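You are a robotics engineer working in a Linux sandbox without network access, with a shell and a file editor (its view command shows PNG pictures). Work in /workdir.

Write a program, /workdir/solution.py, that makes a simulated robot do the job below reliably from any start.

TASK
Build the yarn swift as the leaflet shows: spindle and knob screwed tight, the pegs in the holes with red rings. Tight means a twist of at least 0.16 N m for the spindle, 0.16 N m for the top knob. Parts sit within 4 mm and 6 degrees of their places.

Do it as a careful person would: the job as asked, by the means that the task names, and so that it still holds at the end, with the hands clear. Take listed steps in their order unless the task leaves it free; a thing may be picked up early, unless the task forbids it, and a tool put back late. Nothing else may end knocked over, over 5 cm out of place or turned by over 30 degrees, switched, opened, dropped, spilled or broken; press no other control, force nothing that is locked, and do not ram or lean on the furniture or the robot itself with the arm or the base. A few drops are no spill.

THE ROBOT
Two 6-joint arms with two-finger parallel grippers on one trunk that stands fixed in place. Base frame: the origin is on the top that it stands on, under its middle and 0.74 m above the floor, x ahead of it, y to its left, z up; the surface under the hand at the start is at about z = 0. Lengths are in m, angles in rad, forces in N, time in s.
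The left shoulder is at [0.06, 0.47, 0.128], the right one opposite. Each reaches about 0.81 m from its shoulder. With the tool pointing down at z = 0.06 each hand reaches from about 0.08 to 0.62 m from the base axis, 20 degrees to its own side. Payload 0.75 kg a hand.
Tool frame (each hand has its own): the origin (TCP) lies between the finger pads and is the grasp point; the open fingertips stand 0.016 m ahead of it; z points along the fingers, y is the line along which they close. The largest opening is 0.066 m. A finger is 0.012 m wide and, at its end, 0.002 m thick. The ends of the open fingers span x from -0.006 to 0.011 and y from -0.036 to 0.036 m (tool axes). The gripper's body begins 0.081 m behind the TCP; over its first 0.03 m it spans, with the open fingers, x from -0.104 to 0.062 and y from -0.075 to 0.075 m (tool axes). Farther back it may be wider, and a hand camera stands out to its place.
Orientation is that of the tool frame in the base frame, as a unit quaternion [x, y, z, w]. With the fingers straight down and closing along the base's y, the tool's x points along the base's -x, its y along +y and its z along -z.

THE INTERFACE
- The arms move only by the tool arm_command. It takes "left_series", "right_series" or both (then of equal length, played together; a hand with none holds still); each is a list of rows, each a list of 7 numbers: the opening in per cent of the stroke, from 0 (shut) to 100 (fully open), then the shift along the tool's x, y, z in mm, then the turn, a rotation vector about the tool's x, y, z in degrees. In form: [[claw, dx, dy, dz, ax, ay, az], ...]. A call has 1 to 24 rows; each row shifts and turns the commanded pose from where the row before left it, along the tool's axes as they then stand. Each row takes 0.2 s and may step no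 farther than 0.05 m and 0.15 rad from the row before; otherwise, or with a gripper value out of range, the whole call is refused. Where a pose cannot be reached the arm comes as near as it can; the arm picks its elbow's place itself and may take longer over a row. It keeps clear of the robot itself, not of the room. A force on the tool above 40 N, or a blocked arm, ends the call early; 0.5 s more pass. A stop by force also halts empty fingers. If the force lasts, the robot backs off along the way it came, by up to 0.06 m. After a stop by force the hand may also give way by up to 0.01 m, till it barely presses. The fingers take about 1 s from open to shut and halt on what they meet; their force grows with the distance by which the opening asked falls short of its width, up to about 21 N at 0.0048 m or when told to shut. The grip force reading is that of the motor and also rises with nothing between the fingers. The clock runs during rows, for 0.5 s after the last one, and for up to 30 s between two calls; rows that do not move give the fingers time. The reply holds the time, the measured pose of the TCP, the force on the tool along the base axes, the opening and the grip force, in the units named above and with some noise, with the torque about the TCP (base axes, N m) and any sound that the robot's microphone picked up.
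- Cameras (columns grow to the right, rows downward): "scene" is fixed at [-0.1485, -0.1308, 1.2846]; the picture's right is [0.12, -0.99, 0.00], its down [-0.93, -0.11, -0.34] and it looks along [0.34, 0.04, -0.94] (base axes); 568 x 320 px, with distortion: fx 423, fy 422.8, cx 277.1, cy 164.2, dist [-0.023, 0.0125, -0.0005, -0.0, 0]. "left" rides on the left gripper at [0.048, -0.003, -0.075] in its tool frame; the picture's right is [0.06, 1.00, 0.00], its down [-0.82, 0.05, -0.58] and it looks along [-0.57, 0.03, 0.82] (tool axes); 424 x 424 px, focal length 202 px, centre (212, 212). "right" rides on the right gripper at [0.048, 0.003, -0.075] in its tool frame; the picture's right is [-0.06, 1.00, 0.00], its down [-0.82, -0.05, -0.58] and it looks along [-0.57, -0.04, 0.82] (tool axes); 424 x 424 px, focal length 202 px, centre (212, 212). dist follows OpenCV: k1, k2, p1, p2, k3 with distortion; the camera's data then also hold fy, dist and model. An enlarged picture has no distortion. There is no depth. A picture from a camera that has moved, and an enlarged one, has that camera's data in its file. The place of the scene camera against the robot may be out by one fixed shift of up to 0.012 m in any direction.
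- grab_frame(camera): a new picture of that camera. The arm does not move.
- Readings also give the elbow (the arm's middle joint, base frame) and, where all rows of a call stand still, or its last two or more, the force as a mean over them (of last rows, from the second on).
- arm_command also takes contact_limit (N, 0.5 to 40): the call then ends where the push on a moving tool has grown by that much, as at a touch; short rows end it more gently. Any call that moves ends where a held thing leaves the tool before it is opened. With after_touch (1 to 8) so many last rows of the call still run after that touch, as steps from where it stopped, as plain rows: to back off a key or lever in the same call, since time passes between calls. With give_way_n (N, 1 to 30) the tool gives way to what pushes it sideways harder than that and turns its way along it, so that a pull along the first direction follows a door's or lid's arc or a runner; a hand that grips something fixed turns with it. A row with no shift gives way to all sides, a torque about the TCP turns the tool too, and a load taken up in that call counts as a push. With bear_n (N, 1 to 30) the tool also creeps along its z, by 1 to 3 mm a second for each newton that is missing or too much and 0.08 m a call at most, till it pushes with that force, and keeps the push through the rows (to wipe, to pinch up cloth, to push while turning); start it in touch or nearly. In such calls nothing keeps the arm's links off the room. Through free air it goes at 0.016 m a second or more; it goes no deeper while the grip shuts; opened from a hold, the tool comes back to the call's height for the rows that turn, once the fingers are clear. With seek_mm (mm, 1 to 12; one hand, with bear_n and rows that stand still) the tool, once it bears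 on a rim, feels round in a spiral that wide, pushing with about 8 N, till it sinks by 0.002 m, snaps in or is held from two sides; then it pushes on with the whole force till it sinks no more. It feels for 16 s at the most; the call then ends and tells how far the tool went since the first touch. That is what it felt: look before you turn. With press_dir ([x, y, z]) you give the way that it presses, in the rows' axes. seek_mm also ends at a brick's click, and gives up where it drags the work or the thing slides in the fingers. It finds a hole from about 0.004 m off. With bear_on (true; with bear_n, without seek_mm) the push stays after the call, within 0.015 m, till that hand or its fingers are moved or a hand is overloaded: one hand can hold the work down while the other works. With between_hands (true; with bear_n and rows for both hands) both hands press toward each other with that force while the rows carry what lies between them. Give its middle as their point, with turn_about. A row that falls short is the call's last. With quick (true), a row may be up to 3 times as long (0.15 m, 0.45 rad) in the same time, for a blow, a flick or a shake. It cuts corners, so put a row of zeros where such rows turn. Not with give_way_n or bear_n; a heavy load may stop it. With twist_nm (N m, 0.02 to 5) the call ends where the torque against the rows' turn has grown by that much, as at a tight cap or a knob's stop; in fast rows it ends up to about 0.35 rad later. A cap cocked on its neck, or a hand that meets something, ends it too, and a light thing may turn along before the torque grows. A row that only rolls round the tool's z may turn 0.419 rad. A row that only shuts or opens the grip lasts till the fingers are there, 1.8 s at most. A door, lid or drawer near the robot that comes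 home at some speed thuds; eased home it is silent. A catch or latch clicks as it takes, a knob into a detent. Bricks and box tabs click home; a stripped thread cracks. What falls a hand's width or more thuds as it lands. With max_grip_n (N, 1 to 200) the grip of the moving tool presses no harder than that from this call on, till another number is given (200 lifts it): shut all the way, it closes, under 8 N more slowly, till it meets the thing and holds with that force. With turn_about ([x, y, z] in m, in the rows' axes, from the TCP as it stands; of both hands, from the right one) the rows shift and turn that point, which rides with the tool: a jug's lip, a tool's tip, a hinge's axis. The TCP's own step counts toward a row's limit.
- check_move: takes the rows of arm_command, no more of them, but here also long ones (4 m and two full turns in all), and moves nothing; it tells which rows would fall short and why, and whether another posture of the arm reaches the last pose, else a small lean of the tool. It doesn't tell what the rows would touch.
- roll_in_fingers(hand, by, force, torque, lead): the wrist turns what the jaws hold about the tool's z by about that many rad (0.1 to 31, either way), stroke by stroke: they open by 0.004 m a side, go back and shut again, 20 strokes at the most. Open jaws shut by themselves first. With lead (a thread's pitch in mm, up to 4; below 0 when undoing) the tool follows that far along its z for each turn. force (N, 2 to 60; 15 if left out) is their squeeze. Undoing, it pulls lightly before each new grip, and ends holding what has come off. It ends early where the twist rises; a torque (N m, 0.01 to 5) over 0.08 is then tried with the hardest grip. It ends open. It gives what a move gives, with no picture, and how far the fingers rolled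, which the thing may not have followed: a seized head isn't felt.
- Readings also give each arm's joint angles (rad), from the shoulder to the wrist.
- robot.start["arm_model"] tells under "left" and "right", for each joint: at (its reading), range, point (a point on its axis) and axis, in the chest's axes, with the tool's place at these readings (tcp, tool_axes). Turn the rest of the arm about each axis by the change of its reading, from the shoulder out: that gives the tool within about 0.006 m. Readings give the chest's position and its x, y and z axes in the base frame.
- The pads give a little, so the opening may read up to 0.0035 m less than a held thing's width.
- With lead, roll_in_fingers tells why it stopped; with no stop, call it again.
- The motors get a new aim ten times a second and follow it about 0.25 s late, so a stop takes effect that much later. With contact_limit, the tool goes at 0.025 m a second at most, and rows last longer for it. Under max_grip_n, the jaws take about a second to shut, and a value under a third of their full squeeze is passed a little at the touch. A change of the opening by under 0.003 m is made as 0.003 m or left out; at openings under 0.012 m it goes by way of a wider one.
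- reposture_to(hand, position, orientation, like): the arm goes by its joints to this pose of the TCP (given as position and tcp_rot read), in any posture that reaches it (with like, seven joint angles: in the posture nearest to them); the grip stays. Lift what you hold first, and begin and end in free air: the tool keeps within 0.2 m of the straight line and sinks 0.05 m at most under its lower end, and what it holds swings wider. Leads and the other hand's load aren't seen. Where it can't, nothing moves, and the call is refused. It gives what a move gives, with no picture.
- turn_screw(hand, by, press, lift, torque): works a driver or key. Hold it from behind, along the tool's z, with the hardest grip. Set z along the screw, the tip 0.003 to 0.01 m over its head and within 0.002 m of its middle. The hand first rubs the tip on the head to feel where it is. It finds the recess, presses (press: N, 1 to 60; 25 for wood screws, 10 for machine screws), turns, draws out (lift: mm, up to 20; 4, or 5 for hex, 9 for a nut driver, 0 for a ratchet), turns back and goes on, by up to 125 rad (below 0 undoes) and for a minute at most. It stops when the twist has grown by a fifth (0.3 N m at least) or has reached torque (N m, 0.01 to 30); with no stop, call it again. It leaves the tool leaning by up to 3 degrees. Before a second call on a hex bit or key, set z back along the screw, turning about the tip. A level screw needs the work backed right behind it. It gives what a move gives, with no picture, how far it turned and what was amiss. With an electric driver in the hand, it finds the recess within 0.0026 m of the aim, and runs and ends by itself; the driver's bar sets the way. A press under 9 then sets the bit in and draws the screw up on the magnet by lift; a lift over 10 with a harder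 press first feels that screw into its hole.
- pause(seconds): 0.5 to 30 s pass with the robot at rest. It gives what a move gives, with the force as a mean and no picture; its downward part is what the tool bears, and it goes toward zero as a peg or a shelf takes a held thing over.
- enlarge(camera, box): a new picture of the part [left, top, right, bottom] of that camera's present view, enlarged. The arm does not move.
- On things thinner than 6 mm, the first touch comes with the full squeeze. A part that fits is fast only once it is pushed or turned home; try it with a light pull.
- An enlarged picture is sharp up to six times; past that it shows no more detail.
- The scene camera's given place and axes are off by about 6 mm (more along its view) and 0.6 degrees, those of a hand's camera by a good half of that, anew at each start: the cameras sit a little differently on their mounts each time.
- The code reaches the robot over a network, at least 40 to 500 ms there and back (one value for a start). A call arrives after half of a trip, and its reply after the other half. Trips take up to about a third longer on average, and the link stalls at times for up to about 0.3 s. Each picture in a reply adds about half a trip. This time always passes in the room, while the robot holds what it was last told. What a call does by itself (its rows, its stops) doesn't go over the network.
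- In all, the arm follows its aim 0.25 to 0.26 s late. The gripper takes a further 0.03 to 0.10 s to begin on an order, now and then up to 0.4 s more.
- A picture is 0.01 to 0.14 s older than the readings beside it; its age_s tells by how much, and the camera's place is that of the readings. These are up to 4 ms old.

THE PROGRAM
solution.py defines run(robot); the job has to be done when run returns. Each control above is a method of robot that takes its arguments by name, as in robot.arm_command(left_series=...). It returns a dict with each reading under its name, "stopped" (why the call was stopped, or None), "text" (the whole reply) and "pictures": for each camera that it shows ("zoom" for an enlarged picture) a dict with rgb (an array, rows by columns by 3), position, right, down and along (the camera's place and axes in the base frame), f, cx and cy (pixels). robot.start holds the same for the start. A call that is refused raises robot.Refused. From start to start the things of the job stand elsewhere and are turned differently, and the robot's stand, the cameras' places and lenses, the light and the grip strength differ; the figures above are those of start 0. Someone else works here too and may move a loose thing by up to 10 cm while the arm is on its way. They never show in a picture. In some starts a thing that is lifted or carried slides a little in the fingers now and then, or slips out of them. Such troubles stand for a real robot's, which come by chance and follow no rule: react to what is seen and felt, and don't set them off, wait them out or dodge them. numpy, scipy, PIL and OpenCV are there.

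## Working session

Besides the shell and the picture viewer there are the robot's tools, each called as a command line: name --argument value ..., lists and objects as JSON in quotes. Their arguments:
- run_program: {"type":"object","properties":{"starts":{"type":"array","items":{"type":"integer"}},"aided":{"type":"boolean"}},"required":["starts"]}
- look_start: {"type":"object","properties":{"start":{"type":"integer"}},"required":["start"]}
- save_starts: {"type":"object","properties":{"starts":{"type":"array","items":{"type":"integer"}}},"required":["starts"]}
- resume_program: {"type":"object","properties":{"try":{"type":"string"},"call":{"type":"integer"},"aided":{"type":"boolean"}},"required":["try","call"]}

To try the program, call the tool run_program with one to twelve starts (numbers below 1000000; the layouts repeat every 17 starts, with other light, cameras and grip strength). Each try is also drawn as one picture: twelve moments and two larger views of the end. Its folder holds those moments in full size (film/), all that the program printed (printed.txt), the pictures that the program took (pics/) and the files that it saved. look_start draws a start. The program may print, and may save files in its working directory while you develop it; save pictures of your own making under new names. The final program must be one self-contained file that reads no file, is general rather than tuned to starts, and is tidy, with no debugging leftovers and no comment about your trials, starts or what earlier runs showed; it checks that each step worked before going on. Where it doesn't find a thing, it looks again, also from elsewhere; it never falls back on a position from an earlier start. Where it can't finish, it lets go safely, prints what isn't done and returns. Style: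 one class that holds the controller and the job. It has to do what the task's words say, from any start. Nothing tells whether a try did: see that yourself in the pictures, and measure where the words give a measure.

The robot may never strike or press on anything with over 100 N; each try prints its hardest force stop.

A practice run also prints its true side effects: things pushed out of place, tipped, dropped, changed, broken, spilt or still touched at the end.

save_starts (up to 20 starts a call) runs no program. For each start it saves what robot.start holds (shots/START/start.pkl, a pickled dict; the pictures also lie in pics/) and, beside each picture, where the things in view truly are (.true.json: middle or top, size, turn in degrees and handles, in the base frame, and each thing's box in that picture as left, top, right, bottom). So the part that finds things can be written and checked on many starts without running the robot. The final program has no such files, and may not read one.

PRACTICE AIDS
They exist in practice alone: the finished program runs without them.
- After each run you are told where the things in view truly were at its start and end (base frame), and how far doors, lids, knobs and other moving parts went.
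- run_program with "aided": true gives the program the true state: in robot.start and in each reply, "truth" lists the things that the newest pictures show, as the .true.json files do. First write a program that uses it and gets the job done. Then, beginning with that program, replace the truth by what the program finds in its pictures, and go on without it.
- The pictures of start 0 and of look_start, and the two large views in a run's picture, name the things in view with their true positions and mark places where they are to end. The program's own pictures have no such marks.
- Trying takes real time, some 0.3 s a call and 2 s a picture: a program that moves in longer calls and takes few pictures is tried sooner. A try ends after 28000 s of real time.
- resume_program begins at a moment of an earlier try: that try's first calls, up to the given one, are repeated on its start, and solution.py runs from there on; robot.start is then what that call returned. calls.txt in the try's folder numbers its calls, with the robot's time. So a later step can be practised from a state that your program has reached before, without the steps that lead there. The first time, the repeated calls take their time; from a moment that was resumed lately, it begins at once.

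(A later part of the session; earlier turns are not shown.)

```bash
cd /workdir && cat src/c_y.py src/e_find.py
```

```text
COLOURS = ("unknown", "table", "white", "pale", "brown", "red")
DIM, FAIR, CLEAR, PLAIN = 0.25, 0.36, 0.56, 0.7  # grades for how well a part is seen
CLOSE_UP_GRADES = {"rack": FAIR, "spindle": FAIR}
CELL = 4 * MM
LEVELS = np.array([4, 9, 15, 21, 27, 38, 48, 62, 78, 96]) * MM


def table_tone(pictures):
    """The table's colour in the pictures of one camera."""
    spots = np.array(list(itertools.product(np.linspace(0.1, 0.45, 15), np.linspace(-0.55, 0.3, 30), [0])))
    tones = [sample(item.tone, project(item, spots[in_view(item, spots)])[0]) for item in pictures
             if in_view(item, spots).any()]
    tones = np.vstack(tones)
    redness = tones[:, 0] - tones[:, 1]
    return np.median(tones[redness < np.quantile(redness, 0.2) + 0.06], 0)


def colours(tone, table):
    """For each pixel its index in COLOURS."""
    glaring = tone[..., 0] > np.log(246 + 25)  # its red is cut off
    tone = np.log(np.exp(tone) - 21) - np.log(np.exp(table) - 21)
    light, red, blue = tone[..., 1], tone[..., 0] - tone[..., 1], tone[..., 2] - tone[..., 1]
    rules = {"red": red > 0.65,
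             "brown": (red > 0.25) & (blue + 1.5 * red > 0.4 + 0.15 * np.maximum(light + 0.4, 0)),
             "pale": ((red > 0.2) | glaring) & (blue < -0.03),
             "unknown": light < np.where(red < 0.06, -1.1, -0.55),
             "table": (red < 0.07) & ~glaring}
    return np.select(list(rules.values()), [COLOURS.index(name) for name in rules], COLOURS.index("white"))


def vote(pictures, low, counts):
    """For a grid of points over the table: how often the pictures show each colour there."""
    axes = [start + CELL * np.arange(count) for start, count in zip(low, counts)] + [LEVELS]
    points = np.stack(np.meshgrid(*axes, indexing="ij"), -1)
    votes = np.zeros((points.size // 3, len(COLOURS)), np.float32)
    for picture in pictures:
        places, depth = project(picture, points.reshape(-1, 3))
        seen = np.flatnonzero((np.abs(places - len(picture.rgb) / 2).max(1) < len(picture.rgb) / 2 - 1) & (depth < 0.7))
        across, down = np.rint(places[seen]).astype(int).T
        votes[seen, colours(picture.tone, picture.table)[down, across]] += np.minimum(1, (0.3 / depth[seen])**2)
    return Record(low=np.array(low), votes=votes.reshape(points.shape[:3] + (-1,)))


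def template(shape, rest):
    """Points inside the resting part and points close round it."""
    corners = carry(rest, shape.skin)
    spots = [np.arange(a - 10 * MM, b + 10 * MM, 2 * MM) for a, b in zip(corners.min(0)[:2], corners.max(0)[:2])]
    points = np.stack(np.meshgrid(*spots, LEVELS, indexing="ij"), -1)
    solid = shape.inside(carry(invert(rest), points)).astype(np.uint8)
    near, far = (cv2.dilate(solid, cv2.getStructuringElement(cv2.MORPH_ELLIPSE, (size, size))) for size in (5, 9))
    chosen = (points[solid > 0], points[far > near])
    return [item[np.random.default_rng(0).permutation(len(item))[:120]] for item in chosen]


def candidates(grid, name, taken, rests):
    """Poses outside the blocks taken where the votes look like the part in one of these rests, the best first."""
    shape, votes = SHAPES[name], grid.votes
    own, table = votes[..., COLOURS.index(shape.colour)], votes[..., COLOURS.index("table")]
    solid = votes[..., 2:].sum(-1)
    share = own / (own + table + 0.3 * (solid - own) + 0.3)
    body = 0.7 * share + 0.3 * solid / (solid + table + 0.3)

    def look_up(volume, points, cells, yaws):
        spun = (points[:, 0] + 1j * points[:, 1]) * np.exp(1j * yaws)[..., None] / CELL
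        x, y = (np.clip(np.rint(part).astype(np.int32) + cells[..., k, None], 0, volume.shape[k] - 1)
                for k, part in enumerate((spun.real, spun.imag)))
        return volume[x, y, LEVELS.searchsorted(points[:, 2])]

    found = []
    for rank, rest in enumerate(rests):
        inner, outer = template(shape, rest)
        core = np.median(inner, 0) if shape.round else carry(rest, shape.middle)
        inner, outer = (points - core * (1, 1, 0) for points in (inner, outer))
        seeds = np.argwhere(share[:, :, np.abs(LEVELS - core[2]).argmin()] > 0.3).astype(np.int32)
        seeds = seeds[distances(taken, np.c_[grid.low + seeds * CELL, np.full(len(seeds), core[2])]) > 3 * MM]
        period = 2 * np.pi if shape.round else np.pi
        yaws = np.arange(0, period, min(0.2, 7 * MM / shape.size))[:1 if shape.round and abs(rest[2, 2]) > 0.99 else None]
        rough = np.array([look_up(body, inner[:16], seeds, yaw).mean(1) - 0.5 * look_up(share, outer[:8], seeds, yaw).mean(1)
                          for yaw in yaws])
        turns, places = np.unravel_index(np.argsort(-rough, None)[:4000], rough.shape)
        cells, yaws = seeds[places], yaws[turns]
        round_it = np.sort(look_up(share, outer, cells, yaws), 1)
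        scores = look_up(body, inner, cells, yaws).mean(1) - 0.4 * (round_it.mean(1) + round_it[:, 90:].mean(1))
        for _ in range(max(6, 12 // len(rests))):
            if len(scores) and scores.max() > 0.05:
                best = scores.argmax()
                pose = shift(*grid.low + cells[best] * CELL, 0) @ turn("z", yaws[best]) @ shift(*-core[:2], 0) @ rest
                found.append((scores[best] - 0.15 * (rank > 0), pose))
                near = np.linalg.norm(cells - cells[best], axis=1) * CELL < 0.012 + 0.3 * shape.size
                scores[near & (np.cos((yaws - yaws[best]) * 2 * np.pi / period) > 0.85)] = 0
    return [pose for _, pose in sorted(found, key=lambda item: -item[0])]


def colour_share(pictures, shape, pose, blocks):
    """How much of the part, where it should be seen, has its colour and not the table's."""
    points = np.random.default_rng(0).uniform(shape.skin.min(0), shape.skin.max(0), (300, 3))
    points = carry(pose, points[shape.inside(points)])
    counts = np.zeros(len(COLOURS))
    for picture in pictures:
        across, down = np.rint(project(picture, points[in_view(picture, points, blocks)])[0]).astype(int).T
        counts += np.bincount(colours(picture.tone[down, across], picture.table), minlength=len(COLOURS))
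    own, table = counts[COLOURS.index(shape.colour)], counts[COLOURS.index("table")]
    return own / (own + table + 0.4 * (counts[2:].sum() - own) + 1)


def halo_share(pictures, shape, pose):
    """How much of the part's colour shows close round it."""
    points = ring_points(carry(pose, shape.middle), shape.size + 6 * MM, 40)[0]
    shown = [colours(sample(item.tone, project(item, points)[0]), item.table)[in_view(item, points, shape.blocks(pose))]
             for item in pictures]
    shown = np.concatenate([[], *shown])
    return (shown == COLOURS.index(shape.colour)).sum() / (len(shown) + 1)


def best_views(pictures, shape, pose, blocks, count=5):
    points = carry(pose, shape.skin[::1 + len(shape.skin) // 24] * 0.9 + shape.middle * 0.1)
    worth = [in_view(item, points, blocks).mean() * item.f / np.linalg.norm(points.mean(0) - item.camera[:3, 3])
             for item in pictures]
    return [pictures[index] for index in np.argsort(worth)[::-1][:count] if worth[index] > 0]


def grade(pictures, shape, pose, blocks, tries=0, sway=0.03):
    """Fit a resting part from pose and from places close by. Returns its pose and how well it shows (0 to 1)."""
    random = np.random.default_rng(0)
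    spread = [0.01, 0.01, 0.003, sway, sway, 0.1]
    best, quality = fit(pictures, shape, pose, spread, blocks=blocks)
    for _ in range(tries):
        step = best[:3, :3] @ (random.normal(size=3) * (2 * MM + 0.025 * np.ptp(shape.skin, axis=0)))
        other = fit(pictures, shape, shift(*step * (1, 1, 0.3)) @ best, spread, blocks=blocks)
        if other[1] > quality + 0.02:
            best, quality = other
    if shape.colour in ("white", "red"):
        quality *= 1 - halo_share(pictures, shape, best)
    return best, quality * colour_share(pictures, shape, best, blocks)


def find(pictures, name, guesses, blocks, doubt):
    """The pose, near one of the guessed ones, in which the pictures show the part best, and its grade less doubt(pose)."""
    shape, best = SHAPES[name], (None, 0.0)
    for index, pose in enumerate(guesses):
        views = best_views(pictures, shape, pose, blocks)
        pose, score = grade(views, shape, pose, blocks)
        if score > best[1] - 0.1 and 0.15 < score < CLEAR:
            pose, score = grade(views, shape, pose, blocks, 4, 0.1)
        if score > best[1] + 0.04 and (score := score - doubt(pose)) > best[1] + 0.04:
            best = pose, score
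        if best[1] > max(CLEAR - 0.01 * index, 0.45):
            break
    return best


def leaflets(points):
    """Blocks for the tall flat things among the points, reaching away from the robot."""
    points = points[(points[:, 2] > 0.035) & (points[:, 2] < 0.45) & (points[:, 0] > 0.2) & (points[:, 0] < 0.85)]
    random, blocks = np.random.default_rng(0), []
    while len(points) > 40 and len(blocks) < 3:
        a, b, c = points[random.integers(len(points), size=(3, 600))]
        normals = unit(np.cross(b - a, c - a))
        close = (np.abs(points @ normals.T - (a * normals).sum(1)) < 3 * MM) * (np.abs(normals[:, 2]) < 0.85)
        close = close[:, (close.sum(0) * (np.abs(normals).sum(1) > 0.5)).argmax()]
        if close.sum() < 40:
            break
        middle = np.median(points[close], 0)
        normal = np.linalg.svd(points[close] - points[close].mean(0), full_matrices=False)[2][2]
        normal *= np.sign(normal[:2] @ -middle[:2])
        side = unit(np.cross(UP, normal))
        frame = shift(*points[close].mean(0))
        frame[:3, :3] = np.transpose([side, np.cross(normal, side), normal])
        low, high = np.quantile(carry(invert(frame), points[close]), (0.004, 0.996), axis=0)
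        blocks.append(block(frame, (low[0] - 0.04, high[0] + 0.04), (-0.5, high[1] + 0.04), (-0.2, 0.003)))
        points = points[distances(blocks, points) > 0.015]
    return blocks


def describe(shape, pose):
    return np.r_[carry(pose, shape.middle) / MM, yaw_of(pose) / DEG, tilt_of(pose) / DEG].round(1)


def upright_spin(shape, pose):
    """The same pose of a round part, spun so that its y axis is level."""
    return pose @ turn("z", np.arctan2(pose[2, 1], pose[2, 0])) if shape.round and abs(pose[2, 2]) < 0.95 else pose


def rolled(thing, angle):
    middle = shift(*thing.shape.middle)
    return thing.pose @ middle @ turn("x", angle) @ invert(middle)


def other_rests(thing):
    """The thing's pose, and the other ways in which it could rest at the same place."""
    shape, pose = thing.shape, thing.pose
    lying = shape.round and abs(pose[2, 2]) < 0.7
    yaw = np.arctan2(pose[0, 2], -pose[1, 2]) if lying else yaw_of(pose)
    place = shift(*carry(pose, shape.middle)[:2], FOOT_TOP * (carry(pose, shape.skin)[:, 2].min() > 0.028)) @ turn("z", yaw)
    if thing.name in ARMS and abs(pose[2, 0]) > 0.03:
        return [rolled(thing, angle * DEG) for angle in range(0, 360, 30)]
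    return [pose] + [place @ rest for rest in RESTS[thing.name] if lying or not shape.round or abs(rest[2, 2]) > 0.7]


def any_rests(pictures, thing, blocks):
    """Of all the ways in which a round thing could rest or lean at its place, those that the pictures show best."""
    place = shift(*carry(thing.pose, thing.shape.middle)[:2], 0)
    poses = [place @ turn("z", yaw * DEG) @ rest for rest in RESTS[thing.name] + ODD_RESTS[thing.name]
             for yaw in range(0, 360 if abs(rest[2, 2]) < 0.99 else 1, 30)]
    fits = [fit(pictures, thing.shape, pose, (0.01, 0.01, 0.003, 0.15, 0.15, 0.3), 6 * MM, blocks) for pose in poses]
    return [pose for pose, _ in sorted(fits, key=lambda item: -item[1])[:4]]


def notch_evidence(pictures, shape, pose, blocks):
    """How many of the edge points round an arm's notch the pictures confirm, less those that they don't."""
    total = 0.0
    for picture in pictures:
        points, tangents = outline(picture, shape, pose, blocks)
        near = np.abs(points[:, 0]) < 17 * MM
        if near.any():
            places, depth, normals = drawn(picture, pose, points[near], tangents[near])
            total += (nearest_edges(picture, places, normals, np.maximum(0.5 * MM * picture.f / depth, 0.8))[1] - 0.35).sum()
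    return total / max(len(pictures), 1)


def how_arm_lies(pictures, shape, poses, blocks):
    """The pose, about one of the poses, in which the pictures show an arm and its notch best."""
    guesses = [shift(*side * MM * unit(np.cross(UP, pose[:3, 0]))) @ pose for pose in poses for side in (0, -7, 7)]
    fits = [fit(pictures, shape, pose, (0.01, 0.01, 0.003, 0.03, 0.03, 0.1), 6 * MM, blocks) for pose in guesses]
    return max(fits, key=lambda item: item[1] + 0.01 * notch_evidence(pictures, shape, item[0], blocks))[0]


def right_way_up(pictures, thing, blocks):
    """The thing's pose or that pose turned over, whichever the pictures show better."""
    graded = [grade(pictures, thing.shape, pose, blocks, 2) for pose in (thing.pose, rolled(thing, np.pi))]
    return max(graded, key=lambda item: item[1] + 0.02 * item[0][2, 2])[0]

    # ---- finding things

    def blocks_of(self, without):
        return [item for thing in self.things if not any(thing is other for other in without)
                for item in thing.shape.blocks(thing.pose)]

    def count_votes(self, pictures, centre=None, radius=0.0):
        """The colour votes for the whole table or round centre; notes where the table is bare."""
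        first, last = np.zeros(2, int), np.array(self.bare.shape)
        if centre is not None:
            first, last = (np.clip((centre[:2] + side * radius - TABLE[0]) / CELL, 0, last).astype(int) for side in (-1, 1))
        grid = vote(pictures, TABLE[0] + first * CELL, last - first)
        self.bare[first[0]:last[0], first[1]:last[1]] += grid.votes[:, :, 0, COLOURS.index("table")]
        return grid

    def is_bare(self, points):
        cells = np.clip(np.rint((points[..., :2] - TABLE[0]) / CELL).astype(int), 0, np.array(self.bare.shape) - 1)
        return self.bare[cells[..., 0], cells[..., 1]] > 0.8

    def odd_places(self, thing, grid):
        """Where a thing that has fallen might lie: on the swift, or on or against something else."""
        seat, others = SEATS[thing.name], self.blocks_of([thing]) + robot_blocks() + self.furniture
        seats = [shift(0, 0, high) @ seat.place for high in (0, seat.depth)]
        places = [self.foot.pose @ place for place in (self.holes.values() if thing.name == "peg" else seats)]
        places = [pose for pose in places if thing.name != "peg" or distances(others, carry(pose, [0.05 * UP]))[0] > 0]
        return places + [pose for pose in candidates(grid, thing.name, others, ODD_RESTS[thing.name])
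                         if distances(others, carry(pose, thing.shape.skin)).min() < 8 * MM][:20]

    def doubt(self, thing, pose):
        """How far to distrust a find: it was missed there, or that spot looked so when the thing was seen elsewhere."""
        middle = carry(pose, thing.shape.middle)
        if thing.shape.size > 0.06:
            return 0.0
        doubt = 0.12 * sum(np.linalg.norm(middle - place) < 0.02 for place in thing.misses)
        sightings = [place for other in [*self.pegs, thing] if other.name == thing.name for place in other.sightings]
        if sightings and np.linalg.norm(sightings - middle, axis=1).min() > 0.02:
            views = best_views(self.first_survey, thing.shape, pose, ())
            doubt += 1.5 * max(grade(views, thing.shape, pose, ())[1] - 0.2, 0)
        return doubt

    def detect(self, thing, pictures, grid=None, guesses=(), least=FAIR):
        """Look for the thing at the guessed poses or where the votes suggest it. Sets its pose if it is there."""
        hiding = self.blocks_of([thing]) + robot_blocks()
        if grid:
            guesses = candidates(grid, thing.name, hiding + self.furniture, RESTS[thing.name])[:16]
        pose, score = find(pictures, thing.name, guesses, hiding, lambda pose: self.doubt(thing, pose) if grid else 0)
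        if grid and self.swift and thing.name in ODD_RESTS and score < CLEAR:
            odd = find(pictures, thing.name, self.odd_places(thing, grid), hiding, lambda pose: self.doubt(thing, pose))
            pose, score = odd if odd[1] > score + 0.04 else (pose, score)
        self.note("detect", thing.name, round(score, 2), pose is not None and describe(thing.shape, pose))
        thing.hint = pose
        if score < least:
            return False
        thing.pose = upright_spin(thing.shape, pose)
        thing.sightings += [] if grid else [carry(pose, thing.shape.middle)]
        if not self.known(thing):
            self.things.append(thing)
        return True

    def forget(self, thing):
        self.things = [other for other in self.things if other is not thing]

    def stock(self, rack, pictures):
        """Note the pegs that stand in the rack."""
        for peg in self.pegs:
            if peg.rack is rack:
                self.forget(peg)
                peg.rack = None
        for side in (-1, 1):
            peg = next((peg for peg in self.pegs if not self.known(peg)), None)
            if peg and self.detect(peg, pictures, guesses=[rack.pose @ shift(side * 50 * MM, 0, 8 * MM)], least=0.25):
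                peg.rack = rack

    def known(self, thing):
        return any(thing is other for other in self.things)

    def take_stock(self, pictures, wanted=()):
        """Find in pictures of the whole table whatever is not known yet; pegs outside the racks only if wanted."""
        grid = self.count_votes(pictures)
        for thing in [self.foot, *(self.parts[name] for name in ARMS), *self.racks, *self.parts.values(), *wanted]:
            if not self.known(thing) and self.detect(thing, pictures, grid) and thing.name == "rack":
                self.stock(thing, pictures)

    def lookers(self, point):
        """The hands in the order in which they should look at point: empty ones first, then the nearer one."""
        return sorted(SIDES, key=lambda hand: (bool(self.held[hand]), np.linalg.norm(shoulder(hand) - point)))

    def views_of(self, point, distance, radii, count, without=()):
        """Pictures from several directions, enlarged to each of the radii (None: whole) round point."""
        sights, pictures = [], []
        for hand in self.lookers(point):
            if not sights:
                self.park(OTHER[hand])
                self.set_gap(hand, 0 if self.held[hand] else FULL_GAP)
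                while len(sights) < count and (sight := self.go_to_view(hand, point, distance, without, sights)) is not None:
                    sights.append(sight)
                    pictures += [self.photograph(hand, point if radius else None, radius) for radius in radii]
        return pictures

    def close_ups(self, thing):
        point, size = carry(thing.pose, thing.shape.middle), thing.shape.size
        if thing is self.foot:
            point, size = point + 0.035 * UP, max(0.09, *(other.shape.size for other in self.swift))
        radii = [size + 0.015] + [0.05] * int(size > 0.1)
        return self.views_of(point, 0.16 + 0.3 * size, radii, 2, [thing, *self.swift])

    def look_round(self, thing, points):
        """Look for the thing round the points."""
        pictures = [picture for point in points
                    for picture in self.views_of(point * (1, 1, 0) + 0.02 * UP, 0.24, [None], 4 // len(points), self.things)]
        return self.detect(thing, pictures, self.count_votes(pictures, np.mean(points, 0), 0.2 + thing.shape.size))

    def search(self, thing):
        """Find a thing that isn't where it was: round that place, all over the table, then under the loose arms."""
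        self.note("search", thing.name)
        self.forget(thing)
        if thing.rack:
            rack, thing.rack = thing.rack, None
            self.measure(rack)
            raise Trouble("a peg is not where it was in its rack")
        if thing.pose is not None:
            thing.misses.append(carry(thing.pose, thing.shape.middle))
            thing.pose = None
            if len(thing.misses) % 3 and self.look_round(thing, thing.misses[:1]):
                return
        if self.surveys < SURVEYS_AT_MOST:
            self.take_stock(self.survey(), [thing])
        if not self.known(thing) and thing.hint is not None:
            self.look_round(thing, [carry(thing.hint, thing.shape.middle)])
        for arm in (self.parts["dark arm"], self.parts["pale arm"]):
            if not self.known(thing) and thing.name == "washer" and self.known(arm):
                place = arm.pose
                self.set_aside(arm, [block(place, (-0.23, 0.23), (-0.04, 0.04), (-0.03, 0.03))])
                self.look_round(thing, carry(place, [[-0.11, 0, 0], [0.11, 0, 0]]))
        if not self.known(thing):
            raise Trouble(f"the {thing.name} is nowhere to be seen")

    def measure(self, thing):
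        """Measure from close by how the thing lies, searching for it if it has gone."""
        for _ in range(4):
            if not self.known(thing):
                self.search(thing)
            pictures, blocks = self.close_ups(thing), self.blocks_of([thing])
            guesses = other_rests(thing) + [fit(pictures, thing.shape, thing.pose, (0.02, 0.02, MM, 0.001, 0.001, 0.1), 12 * MM)[0]]
            if thing.name in ARMS:
                guesses = [how_arm_lies(pictures, thing.shape, guesses, blocks)]
            elif thing.name in ODD_RESTS and thing.misses:
                guesses = any_rests(pictures, thing, blocks) + guesses
            if self.detect(thing, pictures, guesses=guesses, least=CLOSE_UP_GRADES.get(thing.name, 0.45)):
                if thing.name == "washer":  # both faces are alike
                    thing.pose = min(thing.pose, rolled(thing, np.pi), key=lambda pose: min(
                        [grasp.cost for grasp in self.grasps(thing, pose)] + [99 - pose[2, 2]]))
                elif thing.name == "rack":
                    self.stock(thing, self.views_of(thing.pose[:3, 3] + 0.06 * UP, 0.22, [0.1], 2, [thing, *self.pegs]))
                elif thing.shape.round and not thing.rack:
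                    thing.pose = upright_spin(thing.shape, right_way_up(pictures, thing, blocks))
                thing.misses = []
                return
            self.forget(thing)
        raise Trouble(f"the {thing.name} could not be measured")
```

```bash
cd /workdir && awk 'length>120 {print FNR": "$0}' /tmp/final.py
```

```text
345:     "knob": grips(29, (0, 0, 12), (0,), 9.5) + grips(29, (0, 0, 12), (-15, 15, -30, 30, -45, 45, 90, -90), 6, final=False)
353:                **dict.fromkeys(ARMS, np.outer([-0.19, -0.15, -0.1, -0.06, -0.025, 0.025, 0.06, 0.1, 0.15, 0.19], (1, 0, 0)))}
357:     """Where a part sits on the foot (a peg: on its hole), how deep it goes on, and how high its leading end is; in mm."""
361: SEATS = {"spindle": seat(24, 10), "washer": seat(56, 37), "pale arm": seat(64, 29), "dark arm": seat(64, 20, 9, np.pi / 2),
529:     """The best of the fits from each of the poses and with each of the reaches (mm); near ties go to the earlier one."""
610:         yaws = np.arange(0, period, min(0.2, 7 * MM / shape.size))[:1 if shape.round and abs(rest[2, 2]) > 0.99 else None]
611:         rough = np.array([look_up(body, inner[:16], seeds, yaw).mean(1) - 0.5 * look_up(share, outer[:8], seeds, yaw).mean(1)
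671:     """The pose, near one of the guessed ones, in which the pictures show the part best, and its grade less doubt(pose)."""
723:     place = shift(*carry(pose, shape.middle)[:2], FOOT_TOP * (carry(pose, shape.skin)[:, 2].min() > 0.028)) @ turn("z", yaw)
746:             total += (nearest_edges(picture, places, normals, np.maximum(0.5 * MM * picture.f / depth, 0.8))[1] - 0.35).sum()
797: SLIPS = [(0, 0, 0), (3, 0, 0), (-3, 0, 0), (0, 4, 0), (0, -4, 0), (0, 0, 7), (0, 0, -7), (0, 8, 0), (0, 0, 15), (0, 0, -15)]
995:                 way = self.random.normal(size=3) * (0.06, 0.06, 0.01) if len(near) < 4 else self.random.uniform(0, 0.15) * UP
1083:         goals = [joints_for(hand, pointing([x, 0.54 * SIDES[hand], 0.28], yaw * DEG)) for x in (0.27, 0.35) for yaw in (0, 90, -90)]
1169:         for away, yaw, pitch in itertools.product((1, 0.8, 1.35, 1.8), range(0, 360, 15), (-45, -30, -10, 10, 25, 40, 55)):
1195:             first, last = (np.clip((centre[:2] + side * radius - TABLE[0]) / CELL, 0, last).astype(int) for side in (-1, 1))
1278:                 while len(sights) < count and (sight := self.go_to_view(hand, point, distance, without, sights)) is not None:
1293:                     for picture in self.views_of(point * (1, 1, 0) + 0.02 * UP, 0.24, [None], 4 // len(points), self.things)]
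1326:             guesses = other_rests(thing) + [fit(pictures, thing.shape, thing.pose, (0.02, 0.02, MM, 0.001, 0.001, 0.1), 12 * MM)[0]]
1364:             cost = grip.cost + 0.5 * (1 + tool[2, 2]) + max(self.posture_cost(hand, shift(*up * UP) @ tool) for up in (0, rise))
1374:             stations = [tool, shift(0, 0, rise) @ tool, tool @ shift(0, 0, -STANDOFF), tool @ shift(0, 0, -STANDOFF / 2)]
1376:                 stations += [tool @ turn("z", roll - joints_for(hand, tool)[5]) for roll in np.linspace(-1, 1, 7) * STROKE / 2]
1392:         return next((rise for rise in np.arange(10, 100, 5) * MM if distances(blocks, skin + (rise + 5 * MM) * UP).min() < least), 0.1)
1401:         found = [self.best_grasp(hand, thing, pose, grip, 35 * MM, False, leeway) for hand, grip in self.grip_choices(thing)]
1428:             *point, yaw, pitch, roll = random.uniform((0.22, -0.15, 0.17, -np.pi, 0, -np.pi), (0.4, 0.15, 0.27, np.pi, 1.6, np.pi))
1434:                 options.append((cost + more + 4 * MM / room + giver[2, 2] + taker[2, 2] + 3 * point[2], giver, taker, spin))
1442:                     and min(ball_distance(first, second), distances(blocks, skin).min(), skin[:, 2].min() - 0.03) > 0.025:
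1469:                     far = np.linalg.norm(place[:2, 3] - thing.pose[:2, 3]) + np.linalg.norm(place[:2, 3] - self.foot.pose[:2, 3])
1526:         return all(any(all(self.best_grasp(hand, self.parts[name], foot @ SEATS[name].place, GRIPS[name][0], 10 * MM + HOVER, True)
1628:                 picture = self.photograph(hand, carry(thing.pose, thing.shape.middle), min(thing.shape.size, 0.05) + beyond)
1631:                     guess = pads @ shift(x * MM, 0, z * MM) @ turn("y", pitch * DEG) @ shift(0, 0, -8 * MM) @ thing.in_tool
1751:                 pictures += self.views_of(centre + 0.04 * UP, 0.3, [None], 4, self.swift) if attempt == 1 else self.survey()
1778:         """Drag the group of things, with the fingertips on the first, to a place that suits. Returns whether there is one."""
1877:         asides = [(-12, 0), (-6, 0), (0, 0)] if thing.shape.round else [(0, side * y) for y in (34, 26, 16, 0) for side in (1, -1)]
1887:         pose, quality = best_fit(pictures, shape, guesses, (4 * MM, 4 * MM, 2 * MM, 0.005, 0.005, 0.03), (2, 4, 7), blocks, shift(*entry))
1942:         """Measure the held peg and its place on the arm, which dips and swings under the least push. Returns that place."""
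1947:         seen, quality = best_fit([picture], arm.shape, guesses, (MM, MM, 4 * MM, 0.02, 0.02, 0.01), (2,), self.blocks_of([arm]), shift(*hole))
1948:         peg.pose, score = fit([picture], peg.shape, picture.tool @ peg.in_tool, (0.3 * MM, 0.3 * MM, MM, 0.02, 0.02, 1e-4), 2 * MM,
1983:             and tilt_of(thing.pose) < 6 * DEG and (thing.shape.round or abs((self.foot.pose @ place)[:3, 0] @ thing.pose[:3, 1]) < 0.1)
1988:             return self.build_in(thing, shift(0, 0, (thing.pose - self.foot.pose @ place)[2, 3] * (thing.name in SCREWS)) @ place)
2136:                 tones = [sample(picture.tone, project(picture, carry(pose, ring_points([at, 0, 18 * MM], 7 * MM, 24)[0]))[0])
```

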